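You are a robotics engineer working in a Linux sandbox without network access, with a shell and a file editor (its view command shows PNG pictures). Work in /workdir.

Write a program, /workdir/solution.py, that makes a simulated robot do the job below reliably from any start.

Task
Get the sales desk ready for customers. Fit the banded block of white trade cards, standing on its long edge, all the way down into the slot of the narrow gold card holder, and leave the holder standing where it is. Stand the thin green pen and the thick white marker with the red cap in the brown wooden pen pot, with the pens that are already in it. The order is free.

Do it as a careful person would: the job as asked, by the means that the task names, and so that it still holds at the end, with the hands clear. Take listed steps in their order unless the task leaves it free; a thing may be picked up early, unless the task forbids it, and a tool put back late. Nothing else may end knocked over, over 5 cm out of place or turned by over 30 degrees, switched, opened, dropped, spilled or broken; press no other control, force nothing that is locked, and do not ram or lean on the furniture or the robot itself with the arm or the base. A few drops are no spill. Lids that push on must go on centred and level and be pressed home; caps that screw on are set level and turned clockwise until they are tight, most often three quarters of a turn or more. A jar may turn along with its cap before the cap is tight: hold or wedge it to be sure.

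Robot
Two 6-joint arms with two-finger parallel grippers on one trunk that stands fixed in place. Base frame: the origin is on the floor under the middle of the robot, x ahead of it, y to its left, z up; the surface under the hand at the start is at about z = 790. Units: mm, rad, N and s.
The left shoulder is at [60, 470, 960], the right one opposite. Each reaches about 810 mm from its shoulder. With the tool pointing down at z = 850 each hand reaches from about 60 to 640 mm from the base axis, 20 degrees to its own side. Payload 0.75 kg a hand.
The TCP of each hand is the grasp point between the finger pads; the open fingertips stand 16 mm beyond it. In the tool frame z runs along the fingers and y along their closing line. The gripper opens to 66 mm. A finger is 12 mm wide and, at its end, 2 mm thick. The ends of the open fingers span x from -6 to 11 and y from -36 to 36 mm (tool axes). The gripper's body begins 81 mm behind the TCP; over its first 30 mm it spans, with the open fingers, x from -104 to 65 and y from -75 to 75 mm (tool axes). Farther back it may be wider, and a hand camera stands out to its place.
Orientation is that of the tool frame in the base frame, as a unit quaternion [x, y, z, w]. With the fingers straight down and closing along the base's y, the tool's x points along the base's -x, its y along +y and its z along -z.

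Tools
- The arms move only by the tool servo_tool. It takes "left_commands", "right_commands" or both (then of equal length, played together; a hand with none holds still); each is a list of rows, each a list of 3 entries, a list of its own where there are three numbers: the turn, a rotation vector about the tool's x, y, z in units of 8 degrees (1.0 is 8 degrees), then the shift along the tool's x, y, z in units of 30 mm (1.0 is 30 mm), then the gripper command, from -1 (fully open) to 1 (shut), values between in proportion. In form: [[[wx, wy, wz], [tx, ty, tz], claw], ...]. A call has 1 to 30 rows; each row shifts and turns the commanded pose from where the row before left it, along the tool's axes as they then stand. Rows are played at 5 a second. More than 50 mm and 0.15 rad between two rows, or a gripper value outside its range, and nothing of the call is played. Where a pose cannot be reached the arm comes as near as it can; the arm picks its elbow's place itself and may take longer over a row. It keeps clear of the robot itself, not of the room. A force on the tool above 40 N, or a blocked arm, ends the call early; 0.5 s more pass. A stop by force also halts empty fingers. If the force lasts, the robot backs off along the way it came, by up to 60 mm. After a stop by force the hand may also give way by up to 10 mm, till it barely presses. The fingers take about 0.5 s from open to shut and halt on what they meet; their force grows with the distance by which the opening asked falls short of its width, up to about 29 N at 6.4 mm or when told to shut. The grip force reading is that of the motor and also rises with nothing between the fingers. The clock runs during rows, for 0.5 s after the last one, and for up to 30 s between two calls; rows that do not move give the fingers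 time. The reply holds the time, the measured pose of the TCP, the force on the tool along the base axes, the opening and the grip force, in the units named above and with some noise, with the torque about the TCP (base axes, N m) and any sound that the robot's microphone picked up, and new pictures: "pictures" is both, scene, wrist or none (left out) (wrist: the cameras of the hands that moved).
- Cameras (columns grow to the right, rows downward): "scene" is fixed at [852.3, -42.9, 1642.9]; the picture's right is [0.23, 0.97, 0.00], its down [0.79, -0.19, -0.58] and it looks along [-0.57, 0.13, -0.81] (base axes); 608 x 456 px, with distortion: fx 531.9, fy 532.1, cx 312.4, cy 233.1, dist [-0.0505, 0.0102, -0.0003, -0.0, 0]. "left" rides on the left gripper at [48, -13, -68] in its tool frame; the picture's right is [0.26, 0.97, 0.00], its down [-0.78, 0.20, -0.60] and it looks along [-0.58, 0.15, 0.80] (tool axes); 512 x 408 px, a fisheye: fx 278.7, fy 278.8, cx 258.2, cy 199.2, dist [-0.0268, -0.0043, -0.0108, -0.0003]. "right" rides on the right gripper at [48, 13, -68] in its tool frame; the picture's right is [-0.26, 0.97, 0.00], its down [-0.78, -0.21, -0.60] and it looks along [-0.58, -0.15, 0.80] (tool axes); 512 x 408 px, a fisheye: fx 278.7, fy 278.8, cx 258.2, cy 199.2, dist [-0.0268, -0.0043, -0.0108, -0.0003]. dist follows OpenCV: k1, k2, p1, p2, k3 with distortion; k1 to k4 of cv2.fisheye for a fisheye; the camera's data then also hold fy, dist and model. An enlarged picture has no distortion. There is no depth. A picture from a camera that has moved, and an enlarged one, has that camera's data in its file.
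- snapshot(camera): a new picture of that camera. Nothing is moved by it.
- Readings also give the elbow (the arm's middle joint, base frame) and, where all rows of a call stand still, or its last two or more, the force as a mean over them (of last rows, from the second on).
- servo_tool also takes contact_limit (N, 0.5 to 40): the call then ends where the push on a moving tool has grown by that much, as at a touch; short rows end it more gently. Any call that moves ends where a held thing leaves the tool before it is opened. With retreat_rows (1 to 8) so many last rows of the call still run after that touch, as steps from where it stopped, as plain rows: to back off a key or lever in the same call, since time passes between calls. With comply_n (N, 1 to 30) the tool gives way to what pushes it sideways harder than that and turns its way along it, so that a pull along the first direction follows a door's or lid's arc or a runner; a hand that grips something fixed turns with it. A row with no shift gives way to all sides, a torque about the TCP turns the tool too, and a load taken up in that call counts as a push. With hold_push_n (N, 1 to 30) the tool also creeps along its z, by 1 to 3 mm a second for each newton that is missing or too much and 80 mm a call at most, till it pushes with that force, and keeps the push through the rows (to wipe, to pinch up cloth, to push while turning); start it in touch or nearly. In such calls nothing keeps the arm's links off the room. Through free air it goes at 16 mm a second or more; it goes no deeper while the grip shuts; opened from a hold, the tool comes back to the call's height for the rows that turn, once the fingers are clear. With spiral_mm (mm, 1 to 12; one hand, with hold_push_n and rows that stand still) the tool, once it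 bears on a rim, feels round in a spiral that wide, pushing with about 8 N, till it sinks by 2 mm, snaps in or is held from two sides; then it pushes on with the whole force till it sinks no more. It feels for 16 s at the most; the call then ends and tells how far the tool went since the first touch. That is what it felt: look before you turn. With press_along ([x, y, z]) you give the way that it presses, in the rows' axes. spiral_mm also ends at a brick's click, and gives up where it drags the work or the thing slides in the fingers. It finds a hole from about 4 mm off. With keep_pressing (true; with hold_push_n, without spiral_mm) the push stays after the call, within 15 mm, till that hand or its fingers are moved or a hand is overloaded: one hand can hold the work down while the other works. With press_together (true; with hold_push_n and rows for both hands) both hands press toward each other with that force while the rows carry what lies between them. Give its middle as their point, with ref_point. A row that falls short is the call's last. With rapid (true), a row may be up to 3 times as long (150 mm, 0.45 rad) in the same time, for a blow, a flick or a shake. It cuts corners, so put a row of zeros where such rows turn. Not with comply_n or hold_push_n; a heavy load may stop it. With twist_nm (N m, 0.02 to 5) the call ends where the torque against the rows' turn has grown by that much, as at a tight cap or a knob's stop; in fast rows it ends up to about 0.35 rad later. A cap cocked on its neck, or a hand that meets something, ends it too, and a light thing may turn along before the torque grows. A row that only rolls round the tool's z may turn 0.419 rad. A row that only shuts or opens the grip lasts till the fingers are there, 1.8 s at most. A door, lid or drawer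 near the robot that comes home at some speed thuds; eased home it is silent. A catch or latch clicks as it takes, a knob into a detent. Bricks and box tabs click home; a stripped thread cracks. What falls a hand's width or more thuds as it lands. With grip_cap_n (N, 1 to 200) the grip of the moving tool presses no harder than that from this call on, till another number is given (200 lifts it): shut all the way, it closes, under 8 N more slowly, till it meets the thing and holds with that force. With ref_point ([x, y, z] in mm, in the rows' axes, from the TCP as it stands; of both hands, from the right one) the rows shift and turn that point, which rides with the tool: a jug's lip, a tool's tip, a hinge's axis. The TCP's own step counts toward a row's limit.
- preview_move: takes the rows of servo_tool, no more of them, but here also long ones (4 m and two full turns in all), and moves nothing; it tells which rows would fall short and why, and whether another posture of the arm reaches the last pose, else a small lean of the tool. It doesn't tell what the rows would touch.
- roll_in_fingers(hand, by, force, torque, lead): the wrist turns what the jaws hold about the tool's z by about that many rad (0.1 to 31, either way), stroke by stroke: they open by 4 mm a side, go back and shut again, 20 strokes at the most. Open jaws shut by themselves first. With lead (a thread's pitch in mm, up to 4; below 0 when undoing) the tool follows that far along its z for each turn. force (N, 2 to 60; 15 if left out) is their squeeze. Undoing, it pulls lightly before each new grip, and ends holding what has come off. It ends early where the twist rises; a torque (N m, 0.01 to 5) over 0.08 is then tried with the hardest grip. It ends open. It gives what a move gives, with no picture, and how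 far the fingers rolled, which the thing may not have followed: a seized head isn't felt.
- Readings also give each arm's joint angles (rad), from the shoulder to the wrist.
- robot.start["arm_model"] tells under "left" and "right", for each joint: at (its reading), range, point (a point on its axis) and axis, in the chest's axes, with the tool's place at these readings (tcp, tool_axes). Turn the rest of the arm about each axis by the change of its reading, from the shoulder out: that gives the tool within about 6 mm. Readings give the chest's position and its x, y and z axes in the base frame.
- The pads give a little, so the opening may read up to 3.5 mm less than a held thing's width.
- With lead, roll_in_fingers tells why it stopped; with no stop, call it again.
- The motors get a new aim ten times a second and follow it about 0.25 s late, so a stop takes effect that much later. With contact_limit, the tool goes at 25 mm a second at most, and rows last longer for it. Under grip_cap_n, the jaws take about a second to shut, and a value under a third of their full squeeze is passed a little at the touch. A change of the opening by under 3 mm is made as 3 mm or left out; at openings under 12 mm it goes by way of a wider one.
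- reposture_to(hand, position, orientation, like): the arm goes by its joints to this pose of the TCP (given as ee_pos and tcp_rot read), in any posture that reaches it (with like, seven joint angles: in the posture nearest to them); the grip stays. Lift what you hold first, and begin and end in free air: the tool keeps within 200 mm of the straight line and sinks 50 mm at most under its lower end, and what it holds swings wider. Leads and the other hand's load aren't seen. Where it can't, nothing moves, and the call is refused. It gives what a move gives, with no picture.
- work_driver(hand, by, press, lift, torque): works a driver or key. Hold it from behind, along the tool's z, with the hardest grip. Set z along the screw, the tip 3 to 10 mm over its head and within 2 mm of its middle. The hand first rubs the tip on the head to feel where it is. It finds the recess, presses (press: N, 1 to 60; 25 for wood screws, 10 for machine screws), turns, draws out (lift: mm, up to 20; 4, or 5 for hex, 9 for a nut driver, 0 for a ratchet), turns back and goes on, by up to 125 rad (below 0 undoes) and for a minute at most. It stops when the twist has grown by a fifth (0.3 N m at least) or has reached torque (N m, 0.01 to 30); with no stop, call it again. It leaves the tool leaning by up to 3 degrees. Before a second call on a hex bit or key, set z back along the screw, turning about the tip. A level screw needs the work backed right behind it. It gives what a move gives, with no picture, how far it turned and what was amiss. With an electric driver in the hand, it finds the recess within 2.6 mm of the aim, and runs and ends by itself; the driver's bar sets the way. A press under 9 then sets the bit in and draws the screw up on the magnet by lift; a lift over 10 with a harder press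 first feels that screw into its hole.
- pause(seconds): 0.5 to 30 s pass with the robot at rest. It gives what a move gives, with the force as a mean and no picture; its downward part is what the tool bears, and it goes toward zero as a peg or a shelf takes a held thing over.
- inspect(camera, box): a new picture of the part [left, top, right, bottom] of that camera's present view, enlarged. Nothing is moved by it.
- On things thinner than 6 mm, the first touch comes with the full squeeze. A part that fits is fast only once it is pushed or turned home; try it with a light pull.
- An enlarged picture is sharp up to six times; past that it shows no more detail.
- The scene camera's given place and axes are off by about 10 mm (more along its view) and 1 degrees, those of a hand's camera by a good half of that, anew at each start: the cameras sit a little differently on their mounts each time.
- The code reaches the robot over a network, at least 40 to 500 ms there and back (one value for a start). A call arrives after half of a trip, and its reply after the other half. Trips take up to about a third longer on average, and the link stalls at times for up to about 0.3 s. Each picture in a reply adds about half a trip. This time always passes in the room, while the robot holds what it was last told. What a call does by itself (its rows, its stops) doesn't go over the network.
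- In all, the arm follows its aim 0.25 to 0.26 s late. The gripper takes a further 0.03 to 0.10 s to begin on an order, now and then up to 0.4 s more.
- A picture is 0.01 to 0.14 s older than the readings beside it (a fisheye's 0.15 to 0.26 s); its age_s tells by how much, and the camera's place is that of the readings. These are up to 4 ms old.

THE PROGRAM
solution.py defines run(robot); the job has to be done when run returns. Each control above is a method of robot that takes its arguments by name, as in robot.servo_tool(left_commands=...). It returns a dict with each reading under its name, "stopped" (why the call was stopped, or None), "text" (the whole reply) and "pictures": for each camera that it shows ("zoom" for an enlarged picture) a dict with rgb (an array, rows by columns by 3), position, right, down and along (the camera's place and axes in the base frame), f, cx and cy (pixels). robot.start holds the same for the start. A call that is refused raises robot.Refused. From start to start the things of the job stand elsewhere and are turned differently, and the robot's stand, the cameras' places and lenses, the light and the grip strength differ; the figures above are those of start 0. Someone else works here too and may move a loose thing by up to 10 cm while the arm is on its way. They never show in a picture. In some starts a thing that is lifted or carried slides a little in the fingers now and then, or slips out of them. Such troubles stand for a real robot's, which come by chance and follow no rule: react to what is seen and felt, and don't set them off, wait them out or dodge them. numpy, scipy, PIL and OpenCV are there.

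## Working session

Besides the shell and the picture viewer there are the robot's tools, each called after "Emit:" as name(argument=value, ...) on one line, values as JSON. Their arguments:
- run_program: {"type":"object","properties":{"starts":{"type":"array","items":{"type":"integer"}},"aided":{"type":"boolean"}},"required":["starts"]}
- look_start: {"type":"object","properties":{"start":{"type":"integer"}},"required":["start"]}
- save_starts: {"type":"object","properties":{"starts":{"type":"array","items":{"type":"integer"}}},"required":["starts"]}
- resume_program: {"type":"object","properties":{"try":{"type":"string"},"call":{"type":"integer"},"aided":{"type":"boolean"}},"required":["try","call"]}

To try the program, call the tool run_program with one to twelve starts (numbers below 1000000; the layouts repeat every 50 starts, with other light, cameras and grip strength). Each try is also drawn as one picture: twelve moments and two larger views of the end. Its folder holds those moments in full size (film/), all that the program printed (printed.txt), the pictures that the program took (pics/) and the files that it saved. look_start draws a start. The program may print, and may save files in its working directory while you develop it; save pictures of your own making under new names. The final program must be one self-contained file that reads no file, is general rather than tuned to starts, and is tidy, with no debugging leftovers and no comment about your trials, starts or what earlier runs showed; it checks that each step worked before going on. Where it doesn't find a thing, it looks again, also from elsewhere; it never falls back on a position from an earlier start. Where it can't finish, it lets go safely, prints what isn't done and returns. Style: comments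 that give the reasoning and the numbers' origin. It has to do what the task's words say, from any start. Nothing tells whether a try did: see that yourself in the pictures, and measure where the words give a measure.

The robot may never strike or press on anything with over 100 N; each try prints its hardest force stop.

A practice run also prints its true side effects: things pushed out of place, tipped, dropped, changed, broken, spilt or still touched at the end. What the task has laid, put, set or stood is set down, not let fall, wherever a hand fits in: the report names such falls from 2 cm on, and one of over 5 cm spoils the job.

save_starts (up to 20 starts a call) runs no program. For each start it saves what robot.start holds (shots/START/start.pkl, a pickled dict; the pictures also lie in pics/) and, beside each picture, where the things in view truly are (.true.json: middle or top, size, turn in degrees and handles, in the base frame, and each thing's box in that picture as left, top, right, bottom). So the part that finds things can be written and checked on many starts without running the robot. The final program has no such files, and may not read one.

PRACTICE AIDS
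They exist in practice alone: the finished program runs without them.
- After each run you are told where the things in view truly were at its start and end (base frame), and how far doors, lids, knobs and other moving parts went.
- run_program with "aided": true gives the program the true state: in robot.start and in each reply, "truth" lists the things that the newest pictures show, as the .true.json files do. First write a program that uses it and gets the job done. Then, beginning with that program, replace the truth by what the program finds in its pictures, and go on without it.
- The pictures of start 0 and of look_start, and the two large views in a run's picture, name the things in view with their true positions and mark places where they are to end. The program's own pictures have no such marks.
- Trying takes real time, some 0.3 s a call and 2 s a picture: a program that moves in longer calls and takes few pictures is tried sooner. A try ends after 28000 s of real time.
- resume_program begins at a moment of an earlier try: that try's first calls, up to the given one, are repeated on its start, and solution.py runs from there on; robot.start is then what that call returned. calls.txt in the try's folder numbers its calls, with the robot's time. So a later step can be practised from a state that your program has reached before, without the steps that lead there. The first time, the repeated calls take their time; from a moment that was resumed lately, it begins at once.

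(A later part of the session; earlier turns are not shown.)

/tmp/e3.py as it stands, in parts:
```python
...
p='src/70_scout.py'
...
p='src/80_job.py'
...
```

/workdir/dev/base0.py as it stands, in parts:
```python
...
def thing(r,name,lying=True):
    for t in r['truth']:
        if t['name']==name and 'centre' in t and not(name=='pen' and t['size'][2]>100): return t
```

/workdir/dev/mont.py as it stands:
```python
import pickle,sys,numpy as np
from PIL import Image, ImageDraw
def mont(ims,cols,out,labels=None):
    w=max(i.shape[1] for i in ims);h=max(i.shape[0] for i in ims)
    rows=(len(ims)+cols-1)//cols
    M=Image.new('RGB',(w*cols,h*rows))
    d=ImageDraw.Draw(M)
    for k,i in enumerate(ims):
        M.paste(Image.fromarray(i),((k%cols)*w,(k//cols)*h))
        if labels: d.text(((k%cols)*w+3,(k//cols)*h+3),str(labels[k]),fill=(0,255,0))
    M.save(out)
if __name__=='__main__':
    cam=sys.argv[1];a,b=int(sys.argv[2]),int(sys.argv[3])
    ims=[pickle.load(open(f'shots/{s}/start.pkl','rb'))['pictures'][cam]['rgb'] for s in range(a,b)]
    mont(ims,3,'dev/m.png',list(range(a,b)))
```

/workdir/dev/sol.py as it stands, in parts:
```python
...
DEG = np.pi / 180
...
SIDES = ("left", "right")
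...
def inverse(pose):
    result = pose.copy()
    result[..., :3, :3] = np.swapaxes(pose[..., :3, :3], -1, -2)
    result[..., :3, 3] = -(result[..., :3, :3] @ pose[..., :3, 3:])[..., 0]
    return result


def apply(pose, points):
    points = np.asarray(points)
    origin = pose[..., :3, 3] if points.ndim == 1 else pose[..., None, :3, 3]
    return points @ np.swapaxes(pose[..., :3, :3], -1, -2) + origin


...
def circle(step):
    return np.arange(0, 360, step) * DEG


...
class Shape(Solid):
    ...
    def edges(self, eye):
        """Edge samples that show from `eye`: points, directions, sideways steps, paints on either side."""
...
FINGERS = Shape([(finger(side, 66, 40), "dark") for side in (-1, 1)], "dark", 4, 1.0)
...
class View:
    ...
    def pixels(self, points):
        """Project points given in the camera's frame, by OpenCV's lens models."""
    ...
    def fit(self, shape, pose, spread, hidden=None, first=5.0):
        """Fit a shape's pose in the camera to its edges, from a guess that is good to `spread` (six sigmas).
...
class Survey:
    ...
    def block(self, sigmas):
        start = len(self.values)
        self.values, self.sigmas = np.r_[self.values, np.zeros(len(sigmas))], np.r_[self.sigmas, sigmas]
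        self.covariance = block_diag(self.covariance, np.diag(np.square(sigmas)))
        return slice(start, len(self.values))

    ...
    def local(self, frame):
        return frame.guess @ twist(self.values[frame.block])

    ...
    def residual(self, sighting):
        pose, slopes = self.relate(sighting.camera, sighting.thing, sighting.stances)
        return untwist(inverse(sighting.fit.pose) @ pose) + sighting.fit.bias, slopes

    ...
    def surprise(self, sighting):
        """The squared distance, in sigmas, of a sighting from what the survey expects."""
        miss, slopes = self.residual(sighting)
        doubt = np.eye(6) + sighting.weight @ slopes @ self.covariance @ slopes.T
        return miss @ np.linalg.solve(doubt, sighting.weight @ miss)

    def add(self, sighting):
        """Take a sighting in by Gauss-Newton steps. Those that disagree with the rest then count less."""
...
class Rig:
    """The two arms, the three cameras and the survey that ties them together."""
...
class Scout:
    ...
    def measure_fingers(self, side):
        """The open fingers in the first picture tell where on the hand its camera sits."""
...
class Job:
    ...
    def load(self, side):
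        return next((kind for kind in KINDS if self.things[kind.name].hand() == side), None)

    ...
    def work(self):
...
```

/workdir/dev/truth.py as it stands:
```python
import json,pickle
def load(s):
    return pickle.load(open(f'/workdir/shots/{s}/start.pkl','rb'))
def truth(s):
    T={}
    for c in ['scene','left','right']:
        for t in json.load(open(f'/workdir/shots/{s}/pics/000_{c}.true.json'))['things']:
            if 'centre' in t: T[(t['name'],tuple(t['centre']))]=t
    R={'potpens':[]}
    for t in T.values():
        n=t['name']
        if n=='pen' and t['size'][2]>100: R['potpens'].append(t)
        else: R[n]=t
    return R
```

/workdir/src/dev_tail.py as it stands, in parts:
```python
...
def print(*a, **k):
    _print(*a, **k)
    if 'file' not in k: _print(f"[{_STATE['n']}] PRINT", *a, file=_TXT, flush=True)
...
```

View /workdir/runs/009_start11/film.png

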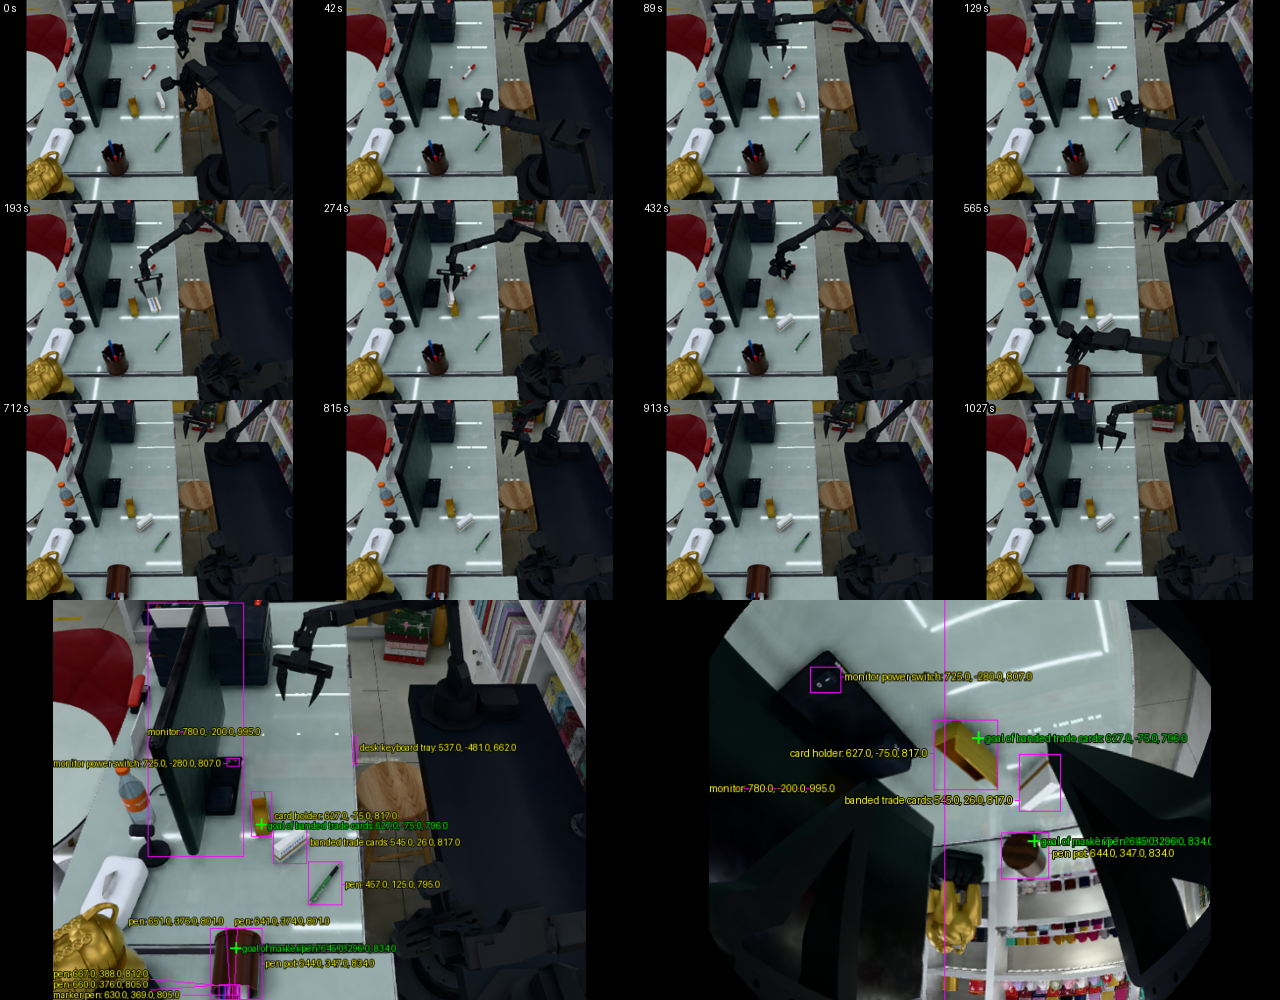

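```bash
cd /workdir; grep -v "hidden" runs/009_start11/dev.txt | cut -c1-190 | sed -n 1,110p
```

```text
[1 0s] #1 holder/scene True q 0.96/0.97/1.00 mv 2,-1 sg 72.6 sh 0.80 n 366 res 0 f66 at [619. -77. 817.] yaw 104 err [6.7 5.4 0.2]
[2 0s] #2 pot/scene True q 0.71/0.86/1.00 mv 1,0 sg 62.9 sh 0.79 n 117 res 4 f72 at [667. 250. 848.] yaw 0 err [4.1 0.1 0.6]
[3 0s] #3 cards/scene True q 0.98/0.97/1.00 mv 1,1 sg 64.5 sh 0.98 n 227 res 1 f78 at [ 477. -114.  817.] yaw 108 err [ 9.2 -3.  -0. ]
[4 0s] #4 marker/scene True q 0.94/0.95/1.00 mv 2,0 sg 64.8 sh 0.92 n 130 res 0 f84 at [ 551. -368.  799.] yaw -118 err [13.8 -3.  -0.3]
[5 0s] #5 pen/scene True q 0.84/0.80/1.00 mv 2,1 sg 62.1 sh 0.87 n 86 res 1 f90 at [464. 121. 795.] yaw -123 err [ 7. -4. -0.]
[11 18s] MONITOR [ 790. -220.] [  5.9 -19.7]
[14 26s] #6 holder/left True q 0.68/0.96/1.00 mv 13,-4 sg 28.8 sh 0.90 n 301 res 1 f66 at [604. -62. 817.] yaw 103 err [-8.1 19.7  0.2]
[15 26s] #7 cards/left True q 0.85/0.83/0.80 mv 4,0 sg 2.0 sh 0.82 n 171 res 1 f78 at [457. -89. 817.] yaw 107 err [-11.1  21.8   0. ]
[18 35s] #8 holder/left True q 0.74/0.97/1.00 mv 34,-3 sg 6.5 sh 0.98 n 348 res 3 f120 at [585. -97. 817.] yaw 102 err [-27.1 -14.8   0.4]
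[19 35s] #9 cards/left False q 0.30/0.03/0.99 mv 34,7 
[22 43s] #10 holder/left True q 0.62/0.79/1.00 mv 44,-5 sg 5.9 sh 0.97 n 352 res 0 f132 at [610. -59. 817.] yaw 105 err [-2.1 23.   0.3]
[23 43s] #11 cards/left True q 0.88/0.88/0.99 mv 6,1 sg 2.5 sh 0.85 n 192 res 1 f78 at [460. -90. 817.] yaw 108 err [-8.1 20.9  0. ]
[26 50s] #12 holder/left True q 0.73/0.91/1.00 mv 38,1 sg 4.8 sh 0.96 n 292 res 5 f144 at [581. -91. 817.] yaw 102 err [-30.9  -8.7   0.3]
[27 50s] #13 cards/left True q 0.64/0.40/0.44 mv 30,12 sg 4.1 sh 0.48 n 27 res 1 f150 at [ 439. -115.  817.] yaw 114 err [-28.8  -4.2   0.1]
[27 50s] MONITOR [ 780. -220.] [  6.2 -43.1]
[32 64s] #14 holder/right True q 0.80/0.98/1.00 mv 47,-2 sg 23.3 sh 0.95 n 262 res 1 f144 at [591. -82. 817.] yaw 103 err [-20.6  -0.4   0.3]
[33 64s] #15 cards/right True q 0.84/0.94/1.00 mv 3,-8 sg 2.1 sh 0.95 n 221 res 1 f168 at [ 449. -109.  817.] yaw 108 err [-18.5   2.4   0.1]
[37 74s] #16 holder/right True q 0.77/0.98/1.00 mv 18,-1 sg 8.3 sh 1.00 n 300 res 2 f144 at [594. -82. 817.] yaw 104 err [-17.8  -0.2   0.3]
[38 74s] #17 cards/right True q 0.75/-0.05/1.00 mv 1,0 sg 1.3 sh 0.91 n 112 res 1 f168 at [ 451. -110.  817.] yaw 108 err [-16.8   0.7   0.1]
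[42 89s] #18 holder/right True q 0.81/0.82/1.00 mv 7,1 sg 4.3 sh 0.86 n 258 res 2 f144 at [598. -79. 817.] yaw 104 err [-13.6   3.4   0.3]
[43 89s] #19 cards/right True q 0.95/0.91/1.00 mv 1,1 sg 1.3 sh 0.93 n 211 res 1 f168 at [ 454. -109.  817.] yaw 108 err [-13.6   2.5   0.1]
[46 96s] #20 holder/right True q 0.82/0.97/1.00 mv 9,-4 sg 3.1 sh 0.97 n 275 res 5 f144 at [600. -76. 817.] yaw 104 err [-12.5   6.1   0.3]
[47 96s] #21 cards/right True q 0.91/0.89/1.00 mv 1,-1 sg 0.9 sh 0.98 n 228 res 2 f168 at [ 455. -106.  817.] yaw 108 err [-12.9   5.    0.1]
[47 96s] MONITOR [ 780. -190.] [ -0.8 -24.3]
[47 96s] PREPARED spots 114 
   left off [-1.1  1.7 -0.2  1.   0.1  1. ] mount [ 50.2  -9.8 -81.8] 
   right off [ 0.9 -0.5  0.6 -0.4  1.5 -2.4] mount [ 50.   15.  -64.8]
[48 96s] #22 holder/scene True q 0.82/0.95/1.00 mv 32,-1 sg 3.8 sh 0.82 n 368 res 2 f192 at [619. -50. 818.] yaw 105 err [ 6.6 31.9  0.5]
[49 96s] #23 pot/scene True q 0.71/0.86/1.00 mv 3,0 sg 3.0 sh 0.75 n 111 res 7 f72 at [664. 283. 848.] yaw 0 err [ 0.9 33.4  0.6]
[50 96s] #24 cards/scene True q 0.47/-0.23/1.00 mv 22,2 sg 3.6 sh 0.99 n 229 res 1 f198 at [475. -82. 817.] yaw 109 err [ 6.8 29.2  0.2]
[51 96s] #25 marker/scene True q 0.93/0.92/1.00 mv 1,-1 sg 2.5 sh 0.93 n 131 res 0 f84 at [ 549. -334.  799.] yaw -118 err [12.4 31.2 -0.3]
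[52 96s] #26 pen/scene True q 0.83/0.80/1.00 mv 0,-1 sg 2.4 sh 0.90 n 86 res 1 f90 at [461. 154. 795.] yaw -123 err [ 4.  28.9 -0. ]
[52 96s] PLAN cards 29.6 l 4.6 p[463. -48. 842.] tilt60 hd-71 q[  88.   22. -101.] | HOME l 25.0 p[614. -15. 860.] tilt61 hd-69 q[ 51.  40. -76.]
[57 117s] #27 cards/left True q 0.80/-0.15/0.84 mv 4,-2 sg 2.0 sh 0.81 n 94 res 16 f198 at [467. -83. 817.] yaw 108 err [-0.7 28.  -0.1]
[58 119s] grip left 44 -> 43.9
[61 124s] lowered left [ 0.7 -0.1  0.7] 0.2deg F [2.2, -1.9, 4.7] misses 0.8/-2 0.6/-3 0.7/1
[63 126s] grip left 0 -> 0.0
[63] PRINT Setback: the fingers have lost the cards.
[65 130s] grip left 22 -> 22.0
[66 130s] #28 holder/scene True q 0.83/0.95/1.00 mv 0,-1 sg 2.2 sh 0.81 n 365 res 2 f192 at [612. -56. 817.] yaw 104 err [-0.3 26.3  0.4]
[67 130s] #29 pot/scene True q 0.71/0.86/1.00 mv 3,0 sg 2.4 sh 0.71 n 103 res 6 f72 at [660. 267. 848.] yaw 0 err [-3.  16.9  0.7]
[68 130s] #30 marker/scene True q 0.92/0.90/1.00 mv 1,0 sg 2.1 sh 0.91 n 125 res 0 f84 at [ 538. -350.  799.] yaw -118 err [ 0.9 15.  -0.3]
[69 130s] #31 pen/scene True q 0.83/0.78/1.00 mv 1,0 sg 2.1 sh 0.91 n 86 res 1 f90 at [455. 139. 795.] yaw -124 err [-1.6 14.2 -0. ]
[76 142s] #32 cards/scene None q 0.49/-0.05/1.00 mv 3,-5 
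[77 142s] #33 cards/scene False q 0.28/-0.18/1.00 mv 10,3 
[78 142s] #34 cards/scene False q 0.40/0.10/1.00 mv 23,10 
[79 142s] #35 cards/scene False q 0.42/-0.13/1.00 mv 14,2 
[79 142s] hunt failed cards scene
[81 142s] #36 cards/left None q 0.56/-0.14/1.00 mv 6,0 
[82 142s] #37 cards/left None q 0.58/-0.14/1.00 mv 3,-0 
[83 142s] #38 cards/left None q 0.66/-0.15/0.90 mv 6,-2 
[84 142s] #39 cards/left None q 0.61/-0.14/0.96 mv 11,-10 
[84 142s] hunt failed cards left
[86 142s] #40 cards/right None q 0.52/-0.15/1.00 mv 12,9 
[87 142s] #41 cards/right False q 0.21/-0.15/0.96 mv 4,21 
[88 142s] #42 cards/right False q 0.28/-0.19/1.00 mv 6,-10 
[89 142s] #43 cards/right False q 0.28/-0.11/1.00 mv 3,-2 
[89 142s] hunt failed cards right
[90 142s] #44 cards/scene True q 0.93/0.91/1.00 mv 1,-2 sg 60.2 sh 0.85 n 197 res 3 f306 at [501. -86. 800.] yaw -74 err [-1.7 15.  -0. ]
[90 142s] PLAN cards 34.6 r 0.4 p[ 511. -120.  807.] tilt45 hd106 q[49. 68. 77.] | relay r 34.2 p[506.  54. 870.] tilt45 hd60 q[ 17.  34. -23.]
[93 184s] #45 cards/right True q 0.85/0.91/1.00 mv 14,1 sg 4.4 sh 0.97 n 153 res 2 f306 at [494. -96. 800.] yaw -74 err [-9.2  5.4 -0.1]
[93 184s] PLAN cards 32.2 r 0.3 p[ 504. -129.  807.] tilt45 hd106 q[50. 67. 75.] | relay r 31.8 p[510.  -7. 870.] tilt45 hd90 q[ 44.  56. -73.]
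[98 193s] #46 cards/right True q 0.88/0.91/1.00 mv 1,0 sg 1.5 sh 0.97 n 182 res 2 f306 at [494. -96. 800.] yaw -74 err [-8.9  5.  -0. ]
[102 200s] lowered right [-0.7  0.3 -1. ] 0.2deg F [-17.2, -8.0, 6.4] misses 0.5/1 1.6/1 0.8/-1
[104 202s] grip right 0 -> 53.3
[109 214s] #47 cards/right True q 0.78/0.84/1.00 mv 3,-2 sg 4.3 sh 0.85 n 130 res 1 f342 at [510.  -0. 878.] yaw -44 err [-10.7   4.5   3. ]
[110 214s] #48 cards/scene True q 0.79/0.91/1.00 mv 19,-3 sg 2.4 sh 0.77 n 177 res 9 f342 at [511.  -0. 878.] yaw -153 err [-9.5  4.8  2.6]
[111 214s] #49 cards/left True q 0.91/0.92/0.99 mv 10,-2 sg 6.1 sh 0.92 n 201 res 1 f342 at [512.  -1. 877.] yaw -138 err [-9.1  4.4  2.2]
[116 223s] lowered right [0.2 0.7 1.5] 0.3deg F [-14.1, -7.6, 3.9] misses 1.0/-3 0.9/-1 0.8/0 0.6/1 0.8/2 0.7/2
[120 230s] LET GO cards False
[120 230s] IS_HOME cards False [98.9 71.4 44.9]
[122 231s] #50 holder/scene True q 0.84/0.97/1.00 mv 0,-1 sg 1.8 sh 0.82 n 373 res 1 f192 at [603. -79. 817.] yaw 103 err [-9.2  3.1  0.2]
[123 231s] #51 pot/scene True q 0.71/0.86/1.00 mv 3,0 sg 2.0 sh 0.74 n 108 res 112 f72 at [655. 254. 848.] yaw 0 err [-8.1  4.1  0.7]
[124 231s] #52 cards/scene True q 0.78/0.92/1.00 mv 1,1 sg 4.6 sh 0.87 n 200 res 0 f348 at [511.   0. 835.] yaw -6 err [-9.4  3.3 -0. ]
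[125 231s] #53 pen/scene True q 0.82/0.78/1.00 mv 0,-1 sg 1.8 sh 0.90 n 85 res 0 f90 at [449. 129. 795.] yaw -124 err [-7.9  4.1 -0. ]
[125 231s] PLAN cards 24.4 r 0.4 p[483.   1. 857.] tilt55 hd-1 q[-61.  56. -87.] | HOME r 24.0 p[ 608. -100.  862.] tilt40 hd77 q[ 34.  65. -93.]
[131 249s] #54 cards/right True q 0.90/0.96/1.00 mv 1,2 sg 1.7 sh 0.82 n 165 res 0 f348 at [510.   0. 835.] yaw 19 err [-9.6  3.1  0. ]
[132 251s] grip right 44 -> 43.9
[135 256s] lowered right [ 1.8 -0.1  1.2] 0.4deg F [1.1, 3.0, 4.1] misses 1.3/-2 1.3/-1 1.1/2 1.3/3 1.8/1
[137 258s] grip right 0 -> 19.1
[141 268s] #55 holder/scene True q 0.81/0.94/0.79 mv 0,-1 sg 1.7 sh 0.87 n 297 res 7 f192 at [603. -79. 817.] yaw 103 err [-9.3  3.   0.2]
[142 268s] #56 holder/left True q 0.99/0.99/1.00 mv 2,0 sg 4.1 sh 0.97 n 349 res 2 f192 at [603. -79. 817.] yaw 103 err [-9.2  2.9  0.2]
[143 268s] #57 cards/right True q 0.82/0.76/0.94 mv 5,1 sg 4.2 sh 0.74 n 120 res 0 f378 at [612. -75. 903.] yaw -77 err [-8.8  5.9  0.3]
[144 268s] #58 cards/scene True q 0.77/0.85/0.98 mv 3,-2 sg 2.1 sh 0.97 n 207 res 1 f378 at [613. -76. 905.] yaw -77 err [-7.8  4.9  2. ]
[145 268s] #59 cards/left True q 0.91/0.96/0.98 mv 4,0 sg 1.6 sh 0.96 n 203 res 2 f378 at [614. -77. 904.] yaw -77 err [-7.3  3.7  0.9]
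[147 274s] lowered right [ 1.9  0.2 -1.1] 0.5deg F [34.2, 15.8, -1.8] misses 1.0/-3 1.2/-2 1.9/-1
[149 274s] #60 cards/right True q 0.79/0.79/0.95 mv 4,-2 sg 4.2 sh 0.68 n 123 res 0 f384 at [614. -73. 893.] yaw -77 err [-6.8  4.1  0.9]
[150 274s] #61 cards/scene True q 0.76/0.91/0.98 mv 1,-2 sg 1.7 sh 0.98 n 208 res 1 f384 at [614. -73. 893.] yaw -77 err [-6.6  3.9  0.2]
[151 274s] #62 cards/left True q 0.94/0.96/0.98 mv 2,1 sg 1.1 sh 0.99 n 207 res 2 f384 at [615. -73. 893.] yaw -77 err [-6.5  3.8  0.3]
[155] PRINT Setback: the right hand is held up on its way down.
[157 287s] ONWARD True r 25.7 p[ 610. -100.  861.] tilt40 hd79 q[ 34.  67. -93.]
[159 292s] #63 holder/scene True q 0.81/0.93/0.76 mv 2,-1 sg 1.5 sh 0.90 n 294 res 31 f192 at [605. -79. 817.] yaw 104 err [-8.4  2.5  0.2]
[160 292s] #64 holder/left True q 0.97/0.99/1.00 mv 3,-1 sg 1.2 sh 0.97 n 344 res 21 f192 at [605. -78. 817.] yaw 103 err [-8.4  2.7  0.3]
[161 292s] #65 cards/right True q 0.78/0.85/0.95 mv 2,-1 sg 4.2 sh 0.67 n 121 res 0 f390 at [614. -73. 896.] yaw -77 err [-6.2  4.4 -0. ]
[162 292s] #66 cards/scene True q 0.84/0.90/0.98 mv 1,-2 sg 1.6 sh 0.99 n 210 res 1 f390 at [614. -73. 896.] yaw -76 err [-6.3  4.1  0.5]
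[163 292s] #67 cards/left True q 0.95/0.95/0.98 mv 1,0 sg 1.0 sh 0.98 n 205 res 4 f390 at [614. -73. 897.] yaw -76 err [-6.4  3.9  0.9]
[165 298s] lowered right [ 0.3 -0.3 -1. ] 0.4deg F [31.5, 14.5, -0.8] misses 1.2/2 0.9/-1 3.3/9 1.8/9 2.5/-8 0.8/0 0.9/-1
[167 299s] #68 cards/right True q 0.74/0.83/0.95 mv 2,-1 sg 4.2 sh 0.71 n 127 res 0 f396 at [614. -76. 889.] yaw -77 err [-6.9  4.2  0.2]
[168 299s] #69 cards/scene True q 0.75/0.85/0.98 mv 1,-2 sg 1.5 sh 0.97 n 207 res 1 f396 at [614. -76. 889.] yaw -76 err [-7.   4.   0.4]
[169 299s] #70 cards/left True q 0.93/0.91/0.98 mv 3,0 sg 1.0 sh 0.98 n 207 res 2 f396 at [614. -76. 890.] yaw -77 err [-6.9  3.8  0.7]
[174] PRINT Setback: the right hand is held up on its way down.
[176 313s] ONWARD True r 25.9 p[ 610. -100.  861.] tilt40 hd79 q[ 35.  67. -93.]
[178 318s] #71 holder/scene True q 0.83/0.92/0.73 mv 6,-2 sg 1.4 sh 0.93 n 190 res 354 f192 at [605. -78. 817.] yaw 103 err [-12.    1.6   0.3]
[179 318s] #72 holder/left True q 0.93/0.98/1.00 mv 6,-2 sg 1.1 sh 0.95 n 336 res 0 f402 at [611. -78. 817.] yaw 102 err [-5.6  2.1  0.2]
[180 318s] #73 cards/right True q 0.76/0.92/0.95 mv 3,-0 sg 4.2 sh 0.69 n 123 res 0 f408 at [613. -74. 894.] yaw -77 err [-6.8  3.5  0.8]
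[181 318s] #74 cards/scene True q 0.84/0.87/0.98 mv 1,-2 sg 1.5 sh 0.98 n 209 res 1 f408 at [613. -75. 894.] yaw -76 err [-6.9  3.5  1. ]
[182 318s] #75 cards/left True q 0.93/0.86/0.99 mv 1,1 sg 0.9 sh 1.00 n 210 res 1 f408 at [613. -75. 894.] yaw -76 err [-6.8  3.4  1.1]
[186 326s] lowered right [-0.3  0.5  0.2] 0.4deg F [4.3, 1.3, 6.1] misses 0.5/-1 1.0/-4 1.0/-3 3.3/8 2.4/9 2.2/-8 1.5/-3 1.4/-3 0.8/-1 0.7/0
[188 327s] #76 cards/right True q 0.68/0.83/0.95 mv 3,-3 sg 4.2 sh 0.74 n 132 res 0 f414 at [620. -75. 887.] yaw -78 err [-6.5  4.5  2.8]
[189 327s] #77 cards/scene True q 0.78/0.85/0.98 mv 1,-1 sg 1.5 sh 0.95 n 204 res 2 f414 at [619. -75. 886.] yaw -78 err [-6.6  5.3  2.4]
```

```bash
cd /workdir; head -30 dev/t20.py; echo ----; head -30 dev/t21.py; echo ---; head -30 dev/t22.py; for s in 2 21 26 9 5; do grep -A2 PREPARED runs/009_start$s/dev.txt; grep "holder/left\|holder/right" runs/009_start$s/dev.txt | head -8 | cut -c1-150; done
```

```text
import sys,pickle,json,numpy as np,cv2
sys.path.insert(0,'/workdir/dev')
from mont import mont
ims=[];names=[]
for s in range(30):
    t=json.load(open(f'/workdir/shots/{s}/pics/000_scene.true.json'))
    t=t if isinstance(t,list) else t['things']
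    im=cv2.imread(f'/workdir/shots/{s}/pics/000_scene.png')[...,::-1]
    c=[x for x in t if x['name']=='banded trade cards']
    if not c: print(s,'no cards'); continue
    b=[v for k,v in c[0].items() if 'box' in k][0]
    x,y=int((b[0]+b[2])/2),int((b[1]+b[3])/2)
    p=np.pad(im,((50,50),(50,50),(0,0)))[y+10:y+90,x+10:x+90]
    ims.append(cv2.resize(p,None,fx=3,fy=3,interpolation=cv2.INTER_CUBIC)); names.append(str(s))
mont(ims,8,'/workdir/dev/m.png',names)
----
import sys,pickle;sys.path.insert(0,'/workdir/dev')
from sol import *
np.set_printoptions(precision=2,suppress=True,linewidth=200,sign=' ')
D=[]
for run in (0,1,3,11,21):
  L=pickle.load(open(f'runs/008_start{run}/log.pkl','rb'))
  for side in SIDES:
    st=L[0][2];ch=Chain(side,st);aim=from_quaternion(st[side+'_tcp_rot'],st[side+'_ee_pos']);q0=None;prev=None
    for i,(n,k,r) in enumerate(L):
        if isinstance(r,str): continue
        rows=k.get(side+'_commands',[])
        if side+'_ee_pos' not in r or n=='snapshot' or n=='inspect': continue
        q=np.array(r[side+'_joint angles'])[Chain.REAL]
        cm=[ch.nearest(aim,q)]
        for w,t,c in rows:
            aim=aim@twist(np.r_[np.array(w)*8*DEG,np.array(t)*30]); cm.append(ch.nearest(aim,q))
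        if r.get('stopped') and rows: aim=from_quaternion(r[side+'_tcp_rot'],r[side+'_ee_pos'])
        if rows and q0 is not None: D.append(dict(run=run,side=side,i=i,cm=np.array(cm)/DEG,q0=q0/DEG,q=q/DEG,load=ch.loads(q),t=r['t'],t0=t0,F=r[side+'_ft_force']))
        q0=q;t0=r['t']
pickle.dump(D,open('dev/D8.pkl','wb'))
# pairs of consecutive short calls in which the joint moved in both
for j in range(6):
    X=[];Y=[]
    for a,b in zip(D,D[1:]):
        if (a['run'],a['side'])!=(b['run'],b['side']) or b['i']!=a['i']+1 or len(b['cm'])>9 or len(a['cm'])>9 or min(len(a['cm']),len(b['cm']))<3 or b['q'][2]<30: continue
        da,db=a['q']-a['q0'],b['q']-b['q0']
        if min(abs(da[j]),abs(db[j]))<0.25: continue
        la,lb=a['cm'][-1]-a['q'],b['cm'][-1]-b['q']
        X.append([np.sign(db[j])-np.sign(da[j]),(lb[1]-la[1]) if j!=1 else 0, db[j]-da[j]]);Y.append(lb[j]-la[j])
    X=np.array(X);Y=np.array(Y);c=np.linalg.lstsq(X,Y,rcond=None)[0];res=Y-X@c
---
import sys,pickle;sys.path.insert(0,'/workdir/dev')
from sol import *
np.set_printoptions(precision=2,suppress=True,linewidth=200,sign=' ')
D=pickle.load(open('dev/D8.pkl','rb'))
import collections
# a slide: first row takes up slack (cm[1]-cm[0]); the intended move is cm[-1]-cm[1] (+ lead flips)
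R=collections.defaultdict(list)
for a,b in zip(D,D[1:]):
    if (a['run'],a['side'])!=(b['run'],b['side']) or b['i']!=a['i']+1 or len(b['cm'])>8 or len(a['cm'])>8 or min(len(a['cm']),len(b['cm']))<3 or b['q'][2]<30: continue
    if abs(a['cm'][-1]-a['cm'][0]).max()<0.01 or abs(b['cm'][-1]-b['cm'][0]).max()<0.01: continue
    want=b['cm'][-1]-b['cm'][1]; jump=b['cm'][1]-b['cm'][0]; got=b['q']-b['q0']
    R[(b['run'],b['side'])].append((want,jump,got,len(b['cm'])-1,b['load']))
for k,v in R.items():
    want,jump,got,n,load=(np.array(x) for x in zip(*v))
    e=(got-want)*np.sign(want)
    out=[]
    for j in (1,2,4):
        thr={1:1.9,2:0.45,4:0.3}[j]
        rev=(jump[:,j]*np.sign(want[:,j])>thr)&(abs(want[:,j])>0.06); same=(abs(jump[:,j])<thr)&(abs(want[:,j])>0.06)
        out.append(f'j{j} rev n{rev.sum()} {e[rev,j].mean():+.2f}±{e[rev,j].std():.2f} same n{same.sum()} {e[same,j].mean():+.2f}±{e[same,j].std():.2f}')
    print(k,' | '.join(out))
[47 92s] PREPARED spots 108 
   left off [-0.  -0.3  0.9 -1.9  0.2 -2.5] mount [ 47.  -13.9 -63.8] 
   right off [ 0.  -0.7  0.6  2.  -1.8 -4.5] mount [ 55.3  10.  -72. ]
[14 25s] #6 holder/left True q 0.79/0.98/1.00 mv 26,3 sg 26.3 sh 0.86 n 279 res 1 f66 at [570. -19. 817.] yaw -157 err [-3.4 -7.   0.2]
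[18 32s] #8 holder/left True q 0.93/0.99/1.00 mv 6,0 sg 5.8 sh 0.97 n 362 res 2 f66 at [568.  -8. 817.] yaw -157 err [-4.9  4.1 -0. ]
[23 45s] #10 holder/left True q 0.97/0.99/1.00 mv 2,0 sg 4.4 sh 0.93 n 299 res 6 f66 at [567.  -6. 817.] yaw -157 err [-6.1  6.3 -0.1]
[27 53s] #12 holder/left True q 0.98/0.98/1.00 mv 2,1 sg 2.6 sh 0.95 n 358 res 1 f66 at [568.  -5. 817.] yaw -157 err [-5.2  6.6  0. ]
[33 64s] #14 holder/right True q 0.81/0.85/1.00 mv 25,4 sg 22.2 sh 0.82 n 236 res 2 f66 at [573.  -2. 817.] yaw -157 err [-0.  10.1 -0.1]
[37 72s] #16 holder/right True q 0.75/0.93/1.00 mv 11,-2 sg 6.3 sh 0.97 n 267 res 2 f66 at [572.  -4. 817.] yaw -157 err [-0.5  8.  -0.1]
[42 85s] #18 holder/right True q 0.97/0.99/1.00 mv 4,-1 sg 3.8 sh 0.89 n 334 res 1 f66 at [572.  -5. 817.] yaw -157 err [-0.7  7.4 -0.1]
[46 92s] #20 holder/right True q 0.94/0.98/1.00 mv 5,2 sg 2.6 sh 0.96 n 351 res 2 f66 at [573.  -5. 817.] yaw -157 err [-0.2  6.9 -0.1]
[43 87s] PREPARED spots 106 
   left off [ 1.   0.1 -0.  -2.  -1.4  0.6] mount [ 42.9 -12.2 -60.4] 
   right off [-0.1  0.2 -0.5 -0.4  0.7 -3.1] mount [ 48.   12.2 -72.8]
[14 22s] #6 holder/left True q 0.94/0.96/1.00 mv 14,2 sg 27.5 sh 0.85 n 302 res 0 f66 at [513. 148. 817.] yaw -3 err [ -4.8 -11.    0.2]
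[18 29s] #8 holder/left True q 0.85/0.98/1.00 mv 13,2 sg 7.8 sh 0.92 n 261 res 1 f66 at [523. 159. 817.] yaw -3 err [ 5.3 -0.1 -0. ]
[23 40s] #10 holder/left True q 0.95/0.95/1.00 mv 6,0 sg 4.7 sh 0.90 n 332 res 2 f66 at [524. 160. 817.] yaw -3 err [ 6.   1.3 -0. ]
[26 46s] #11 holder/left True q 0.75/0.75/1.00 mv 1,1 sg 2.8 sh 0.92 n 184 res 1 f66 at [523. 161. 817.] yaw -3 err [5.4 1.7 0. ]
[31 60s] #12 holder/right True q 0.87/0.88/1.00 mv 8,-6 sg 26.3 sh 0.80 n 315 res 10 f66 at [519. 155. 817.] yaw -4 err [ 0.8 -4.2  0.1]
[34 66s] #13 holder/right True q 0.96/0.97/1.00 mv 21,-2 sg 6.2 sh 0.95 n 364 res 1 f66 at [520. 156. 817.] yaw -4 err [ 1.7 -3.4  0. ]
[38 79s] #14 holder/right True q 0.97/0.98/1.00 mv 5,-2 sg 4.4 sh 0.93 n 300 res 2 f66 at [519. 155. 817.] yaw -4 err [ 0.9 -4.4  0. ]
[42 87s] #16 holder/right True q 0.93/0.95/1.00 mv 5,1 sg 2.8 sh 0.93 n 352 res 2 f66 at [521. 157. 817.] yaw -4 err [ 2.7 -1.8  0. ]
[45 87s] PREPARED spots 109 
   left off [-0.1  0.  -0.1  2.7 -1.2  0.7] mount [ 43.2  -6.3 -61.1] 
   right off [-0.1  0.2  0.1 -2.4  2.3  1.3] mount [ 49.    6.7 -57.1]
[14 24s] #6 holder/left True q 0.81/0.83/1.00 mv 20,-2 sg 29.4 sh 0.96 n 355 res 0 f66 at [545. 145. 817.] yaw -88 err [-1.1 -5.4  0.2]
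[18 32s] #8 holder/left True q 0.81/0.99/1.00 mv 12,2 sg 8.1 sh 1.00 n 321 res 2 f66 at [545. 144. 817.] yaw -88 err [-0.8 -5.9  0. ]
[22 37s] #10 holder/left True q 0.95/1.00/1.00 mv 4,0 sg 4.0 sh 0.94 n 301 res 6 f66 at [549. 146. 817.] yaw -88 err [ 3.4 -3.7 -0. ]
[27 47s] #12 holder/left True q 0.96/0.98/1.00 mv 4,0 sg 3.2 sh 1.00 n 348 res 5 f66 at [548. 146. 817.] yaw -88 err [ 2.1 -3.6  0.1]
[32 60s] #13 holder/right True q 0.70/0.86/1.00 mv 31,4 sg 26.4 sh 0.86 n 306 res 0 f66 at [548. 146. 817.] yaw -88 err [ 1.9 -3.9  0.1]
[35 65s] #14 holder/right True q 0.76/0.81/1.00 mv 25,1 sg 6.4 sh 0.90 n 313 res 2 f66 at [547. 144. 817.] yaw -88 err [ 0.8 -5.8  0. ]
[39 73s] #16 holder/right True q 0.92/0.98/1.00 mv 3,0 sg 3.7 sh 0.85 n 284 res 8 f66 at [545. 142. 817.] yaw -88 err [-0.7 -8.   0.1]
[44 87s] #18 holder/right True q 0.98/0.99/1.00 mv 2,-1 sg 3.3 sh 0.96 n 361 res 2 f66 at [546. 142. 817.] yaw -88 err [-0.3 -7.9  0.1]
[46 82s] PREPARED spots 105 
   left off [-1.5 -0.5  0.3  4.3  0.2 -2.3] mount [ 53.3 -13.4 -67.7] 
   right off [ 1.   0.1  0.3 -2.5 -0.5 -1.7] mount [ 47.9  15.6 -71.8]
[14 23s] #6 holder/left True q 0.77/0.77/1.00 mv 36,-1 sg 25.4 sh 0.85 n 286 res 0 f66 at [561. 161. 817.] yaw -22 err [ -4.7 -15.7   0.2]
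[18 31s] #8 holder/left True q 0.74/0.96/1.00 mv 19,-6 sg 8.2 sh 0.97 n 364 res 3 f66 at [562. 171. 817.] yaw -22 err [-4.  -5.9  0.1]
[23 44s] #10 holder/left True q 0.96/0.96/1.00 mv 5,1 sg 3.6 sh 0.95 n 327 res 3 f66 at [560. 171. 817.] yaw -22 err [-5.9 -5.8  0. ]
[27 51s] #12 holder/left True q 0.78/0.97/1.00 mv 4,1 sg 2.6 sh 0.92 n 279 res 1 f66 at [561. 171. 817.] yaw -22 err [-4.9 -5.7  0.1]
[33 62s] #14 holder/right True q 0.78/0.95/1.00 mv 16,-4 sg 27.9 sh 0.91 n 279 res 1 f66 at [564. 175. 817.] yaw -22 err [-2.1 -2.   0.2]
[37 66s] #16 holder/right True q 0.88/0.98/1.00 mv 12,-5 sg 4.5 sh 0.82 n 280 res 9 f66 at [564. 176. 817.] yaw -22 err [-2.1 -1.1  0.2]
[41 74s] #18 holder/right True q 0.97/0.97/1.00 mv 2,-1 sg 3.3 sh 0.89 n 288 res 5 f66 at [564. 176. 817.] yaw -22 err [-2.2 -1.1  0.2]
[45 82s] #20 holder/right True q 0.94/0.98/1.00 mv 3,0 sg 2.2 sh 0.78 n 287 res 1 f66 at [564. 176. 817.] yaw -22 err [-2.2 -0.9  0.2]
[54 94s] PREPARED spots 101 
   left off [-1.  -0.8  0.5  2.2  1.6  2.1] mount [ 51.4 -13.1 -66.1] 
   right off [ 0.5 -0.6  0.6  0.1  0.   0.1] mount [ 40.8   8.8 -62.7]
[21 28s] #11 holder/left True q 0.89/0.92/1.00 mv 23,-3 sg 21.8 sh 0.82 n 284 res 2 f66 at [424. -90. 817.] yaw 130 err [ 3.6 -0.5  0.3]
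[25 35s] #13 holder/left True q 0.92/0.96/1.00 mv 7,0 sg 9.4 sh 0.95 n 328 res 1 f66 at [419. -90. 817.] yaw 131 err [-0.9 -0.7 -0. ]
[30 49s] #15 holder/left True q 0.95/0.98/1.00 mv 5,-1 sg 4.0 sh 0.96 n 397 res 4 f66 at [416. -89. 817.] yaw 131 err [-3.9  0.5  0.2]
[34 56s] #17 holder/left True q 0.97/0.99/1.00 mv 4,-1 sg 2.9 sh 0.98 n 357 res 0 f66 at [416. -89. 817.] yaw 131 err [-4.1 -0.   0.2]
[40 68s] #19 holder/right True q 0.92/0.92/1.00 mv 3,-1 sg 19.9 sh 0.96 n 325 res 0 f66 at [416. -89. 817.] yaw 131 err [-3.6  0.1  0.3]
[44 74s] #21 holder/right True q 0.88/0.92/1.00 mv 3,-2 sg 6.1 sh 0.98 n 364 res 1 f66 at [417. -88. 817.] yaw 131 err [-3.2  1.4  0.3]
[49 86s] #23 holder/right True q 0.91/0.93/1.00 mv 3,1 sg 4.6 sh 0.79 n 400 res 11 f66 at [414. -89. 817.] yaw 130 err [-6.3  0.3  0.3]
[53 94s] #25 holder/right True q 0.92/1.00/1.00 mv 8,-1 sg 2.6 sh 0.92 n 329 res 2 f66 at [415. -88. 817.] yaw 130 err [-5.2  1.1  0.2]
```

```bash
cd /workdir; cp -r src dev/src_009; cp dev/sol.py dev/sol009.py; cat > dev/rp.py <<'E'
"""replay a logged run with the very code that made it, up to a call"""
import sys,pickle,importlib,numpy as np,cv2
sys.path.insert(0,'/workdir/dev')
class Done(BaseException): pass
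def unpack(r):
    r=dict(r);r['pictures']={k:{**p,'rgb':cv2.imdecode(p['rgb'],1)} for k,p in r['pictures'].items()};return r
class Replay:
    class Refused(Exception): pass
    def __init__(s,run,last):
        s.L=pickle.load(open(f'/workdir/runs/{run}/log.pkl','rb'));s.start=unpack(s.L[0][2]);s.n=0;s.last=last
    def __getattr__(s,name):
        def f(**k):
            s.n+=1
            if s.n>s.last or s.n>=len(s.L): raise Done()
            n,kk,r=s.L[s.n]
            assert n==name,(s.n,n,name)
            if isinstance(r,str): raise s.Refused(r)
            return unpack(r)
        return f
def replay(mod,run,last):
    S=importlib.import_module(mod);r=Replay(run,last);job=S.Job(r)
    try: job.work()
    except Done: pass
    return S,job,r
E
cat > dev/t28.py <<'E'
from rp import *
np.set_printoptions(precision=1,suppress=True,linewidth=200)
S,job,r=replay('sol009','009_start11',47)
sv=job.survey;old=list(sv.sightings)
pickle.dump((sv,job.rig.cameras),open('/tmp/sv11.pkl','wb'))
for s in old: print(s.camera.block.start,s.thing.block.start,s.fit.count,round(s.fit.share,2),sv.residual(s)[0]*[57,57,57,1,1,1])
E
export OMP_NUM_THREADS=1; cd dev; timeout 300 python3 t28.py
```

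```text
42 54 132 0.4 [ 0.8 -0.3  0.5  0.8  0.2 -1.2]
48 60 162 0.97 [-0.2  0.4  0.1 -0.3 -0.   0.2]
36 66 366 0.8 [-0.1 -0.3 -0.2  7.2 -0.5  8.6]
36 72 117 0.79 [ -0.1  -0.2  -0.9   4.   -9.8 -19.3]
36 78 227 0.98 [ 0.   0.1 -0.   2.7 -0.7  3.4]
36 84 130 0.92 [ 3.3 -0.1 -0.  -0.2 -0.1  0.2]
36 90 86 0.87 [ 3.3  0.9  0.3 -5.3 -3.7 10.3]
42 66 301 0.9 [ 0.1 -1.   0.5  3.1  1.6  2.8]
42 78 171 0.82 [ 0.  -0.6 -0.2  0.5 -0.4  0.3]
42 120 348 0.98 [-0.2  0.4 -0.1 -1.  -1.2 -1.9]
42 132 352 0.97 [ 0.3  0.2 -0.   0.3  0.2  0.2]
42 78 192 0.85 [-0.3  0.3  0.1  0.6 -0.   0.3]
42 144 292 0.96 [-0.6  0.4  0.1 -2.  -1.  -2.5]
42 150 27 0.48 [ 1.   0.7  0.4  0.3 -0.6  0.8]
48 144 262 0.95 [ 0.9  0.2 -0.2 -0.1  0.5  0.2]
48 168 221 0.95 [ 0.1  0.6 -0.5 -0.5  0.5  0.5]
48 144 300 1.0 [ 0.9 -0.1  0.   0.  -0.4 -0.5]
48 168 112 0.91 [ 0.2 -0.7  0.1  0.2  0.  -0.6]
48 144 258 0.86 [-0.2  0.2 -0.2 -0.5  0.2  0.7]
48 168 211 0.93 [-0.4 -0.  -0.  -0.4 -0.2  0.6]
48 144 275 0.97 [-0.8 -0.   0.4 -0.1 -0.   0. ]
48 168 228 0.98 [ 0.1 -0.1  0.3  1.4  0.6  0.7]
```

```bash
cd /workdir; cat > dev/t29.py <<'E'
import sys,pickle;sys.path.insert(0,'/workdir/dev')
import sol009 as S
from sol009 import *
np.set_printoptions(precision=1,suppress=True,linewidth=200)
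for drop in (0,1):
    sv,cams=pickle.load(open('/tmp/sv11.pkl','rb'));old=sv.sightings
    H=[s.thing for s in old if s.thing.block.start==66][0];C=[s.thing for s in old if s.thing.block.start==78][0]
    sv.sightings=[];sv.values[:]=0;sv.covariance=np.diag(sv.sigmas**2)
    for i,s in enumerate(old):
        if drop and i==0: continue
        if s.thing.block.start==150: continue
        t=H if s.thing.block.start in(120,132,144) else C if s.thing.block.start in (168,) else s.thing
        s=s._replace(thing=t);su=sv.surprise(s);sv.add(s);print(f'{su:.0f}',end=' ')
    print('\n res',[round(float(m@s.weight@m)) for s in sv.sightings for m in [sv.residual(s)[0]]])
    for a in SIDES: print(a,sv.values[sv.offsets[a]]/DEG,sv.values[cams[a].block]*[57,57,57,1,1,1])
    print('scene',sv.values[cams['scene'].block]*[57,57,57,1,1,1],sv.local(H)[:3,3])
E
cat > dev/t30.py <<'E'
"""finger fits in the first pictures"""
import sys,time;sys.path.insert(0,'/workdir/dev')
from sol import *
from truth import *
from mont import mont
np.set_printoptions(precision=1,suppress=True,linewidth=200)
class R:
    Refused=Exception
    def __init__(s,n): s.start=load(n)
ims=[];names=[]
for n in map(int,sys.argv[1:]) if len(sys.argv)>1 else range(30):
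    rig=Rig(R(n));sc=Scout(rig);o=f'{n}'
    for side in SIDES:
        k=len(sc.survey.sightings);sc.measure_fingers(side);im=rig.first_views[side].rgb.astype(np.uint8).copy()
        if len(sc.survey.sightings)>k:
            f=sc.survey.sightings[-1].fit;o+=f' | {side} {f.share:.2f} {f.count} {sc.survey.values[rig.cameras[side].block]*[57,57,57,1,1,1]}'
            for x,y in rig.first_views[side].pixels(apply(f.pose,FINGERS.edges(inverse(f.pose)[:3,3])[0])): cv2.circle(im,(int(x),int(y)),1,(0,255,255),-1)
            if f.share<0.8 or len(sys.argv)>1: ims.append(im);names.append(f'{n}{side}')
        else: o+=f' | {side} none';ims.append(im);names.append(f'{n}{side}')
    print(o,flush=True)
mont(ims[:12],4,'/workdir/dev/m.png',names)
E
export OMP_NUM_THREADS=1; timeout 100 python3 dev/t29.py; timeout 400 python3 dev/t30.py
```

```text
9 2 2 9 2 0 1 9 6 125 5 5 127 22 6 25 2 7 1 6 5 
 res [5, 1, 5, 14, 1, 0, 0, 7, 2, 31350, 2, 3, 32496, 5, 5, 7, 1, 3, 1, 5, 3]
left [ 2.2  1.6 -0.2 -1.1 -1.4  4. ] [  0.    0.3   0.5   3.4   7.8 -12.9]
right [ 1.1 -0.1  0.2 -0.4  1.5 -2.4] [ 0.2  0.1  0.4  1.9 -4.8  0.6]
scene [ -0.9  -0.2   0.4  17.6   1.1 -13.1] [600.1 -72.6 789.9]
2 2 9 2 0 1 5 6 4 2 3 1 5 2 14 2 7 1 9 4 
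 res [2, 5, 12, 1, 0, 1, 9, 0, 2, 1, 2, 0, 5, 5, 5, 1, 4, 1, 6, 2]
left [ 0.1  0.1  0.1 -0.   1.1  1.3] [-0.2  0.7  0.3 -5.2 -0.1  9.1]
right [ 0.3 -0.1  0.2 -0.5  1.5 -2.5] [ 0.2  0.1  0.4  1.9 -4.9  0.5]
scene [-0.8  0.1  0.9  5.4  0.1 -8. ] [605.5 -80.7 789.9]
0 | left 0.97 177 [-0.2 -0.1 -0.4 -3.3  5.8  6.4] | right 0.99 196 [ 0.1  0.3  0.5  4.2  1.2 -0.7]
1 | left 0.99 184 [ 0.1 -0.3  0.4 -5.6 -1.6  0.7] | right 0.97 182 [-0.1  0.5 -0.3 -0.5  4.4  5. ]
2 | left 0.98 170 [ 0.2 -0.1 -0.5 -0.5 -2.3  2.5] | right 0.98 212 [ 0.4 -0.2 -0.3 -5.7 -2.8 -6.7]
3 | left 0.98 189 [ 0.5  0.   0.2  0.5  0.8 -0.8] | right 0.98 130 [ 0.2  0.2  0.3 -2.9 -0.4 11.2]
4 | left 1.00 212 [-0.1 -0.3  0.1 -0.6  0.8 -3.7] | right 0.99 162 [-0.2  0.  -0.3 -6.6  2.   6.2]
5 | left 0.99 180 [ 0.6 -0.4 -0.2  1.5 -3.9 -1.7] | right 0.99 155 [ 0.  -0.  -0.2 -2.8  2.5  9.1]
6 | left 0.99 175 [ 0.5 -0.1  0.  -1.2 -5.1 -1.5] | right 1.00 154 [0.  0.  0.7 2.2 2.2 7.1]
7 | left 0.98 185 [ 0.4 -0.4 -0.1 -7.3 -2.6 -1.2] | right 0.97 151 [ 0.   0.1  0.2 -2.6 -1.6  5.4]
8 | left 0.99 205 [ 0.  -0.4 -0.3 -0.6 -0.2 -4.3] | right 0.97 121 [-0.1  0.3  0.1  4.3  0.6 13.8]
9 | left 0.97 188 [-0.   0.1 -0.2  0.5 -3.5 -2.9] | right 0.99 215 [ 0.   0.6  0.4  2.9  2.1 -3.6]
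10 | left 1.00 199 [ 0.2 -0.2 -0.5  0.9  1.1 -1.3] | right 0.98 182 [ 0.2  0.   0.3  3.1  1.2 -1.5]
11 | left 0.40 132 [  0.   -0.4   0.5   4.9   7.8 -13.7] | right 0.97 162 [ 0.4  0.1  0.5  1.9 -4.3  0.7]
12 | left 1.00 220 [ 0.3 -0.1  0.3  1.   2.  -5.2] | right 0.98 255 [ 0.3  0.3  0.4  0.7  7.7 -7.9]
13 | left 0.99 202 [ 0.4 -0.1 -0.5  1.8 -0.6 -5.7] | right 1.00 176 [ 0.5  0.2 -0.3  0.4 -1.6 -0.2]
14 | left 0.74 276 [  0.5  -0.2  -0.3  -2.8  -0.1 -17.7] | right 1.00 202 [  0.5   0.8   0.1  -0.9  -6.8 -10.9]
15 | left 0.98 174 [ 0.1  0.2 -0.5  2.1  1.6  4.3] | right 0.99 118 [-0.5  0.3  0.1 -1.4  4.6 19.3]
16 | left 0.99 214 [ 0.  -0.1 -0.8  1.4  0.8 -6. ] | right 0.99 189 [0.3 0.2 0.1 1.7 4.1 3.3]
17 | left 0.99 191 [-0.2 -0.4 -0.3 -4.7  5.8 -1.3] | right 0.98 196 [0.  0.3 0.5 2.2 2.3 0.3]
18 | left 0.95 136 [ 0.1 -0.2 -0.2 -0.6 -0.5 10.8] | right 0.99 194 [ 0.5  0.6  0.   8.5  1.  -0. ]
19 | left 0.95 188 [ 0.2  0.  -0.   7.9  1.4 -4.7] | right 0.99 201 [ 0.1  0.3 -0.1  2.3  4.   0.8]
20 | left 0.65 127 [ 0.4 -0.2  2.2  8.5  8.2 -6. ] | right 0.99 216 [ 0.2  0.5 -0.1 -5.4  2.4 -6.5]
21 | left 0.95 146 [-0.2 -0.3  0.1 -2.1  0.2  8.4] | right 0.99 221 [-0.2  0.2 -0.  -0.4  3.5 -3.1]
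22 | left 0.99 168 [ 0.1  0.1 -0.2  1.1  1.1  6. ] | right 0.99 198 [-0.2  0.5  0.2  1.1 -1.9 -2.7]
23 | left 1.00 206 [ 0.7 -0.5  0.1 -2.4  0.2 -4.1] | right 0.97 165 [ 0.3  0.1  0.8 -0.5  0.8  4.8]
24 | left 0.99 181 [ 0.2  0.  -0.1 -0.4 -0.4  1.4] | right 0.71 238 [  0.3   0.1  -0.1  -3.3   4.3 -14.3]
25 | left 0.73 265 [  0.1   0.1  -0.5   4.2   3.9 -12.9] | right 0.98 163 [ 0.2  0.2  0.4  2.6 -3.5 -2.2]
26 | left 0.95 143 [ 0.1 -0.3 -0.4  3.2  1.8  9. ] | right 0.98 129 [-0.2  0.   0.1 -5.6 -5.1  9.2]
27 | left 1.00 204 [ 0.1 -0.2  0.1 -4.5  3.5 -0.2] | right 0.98 190 [ 0.3  0.5  0.1  4.9  2.9 -0.4]
28 | left 0.54 147 [  0.6   0.1   2.4   5.    2.1 -14.4] | right 0.98 198 [0.4 0.2 0.5 4.6 3.9 0.1]
29 | left 0.53 169 [  0.4   0.1   1.5   4.1  14.2 -11.2] | right 0.97 147 [ 0.2  0.1 -0.1 -3.7 -2.9  6. ]
```

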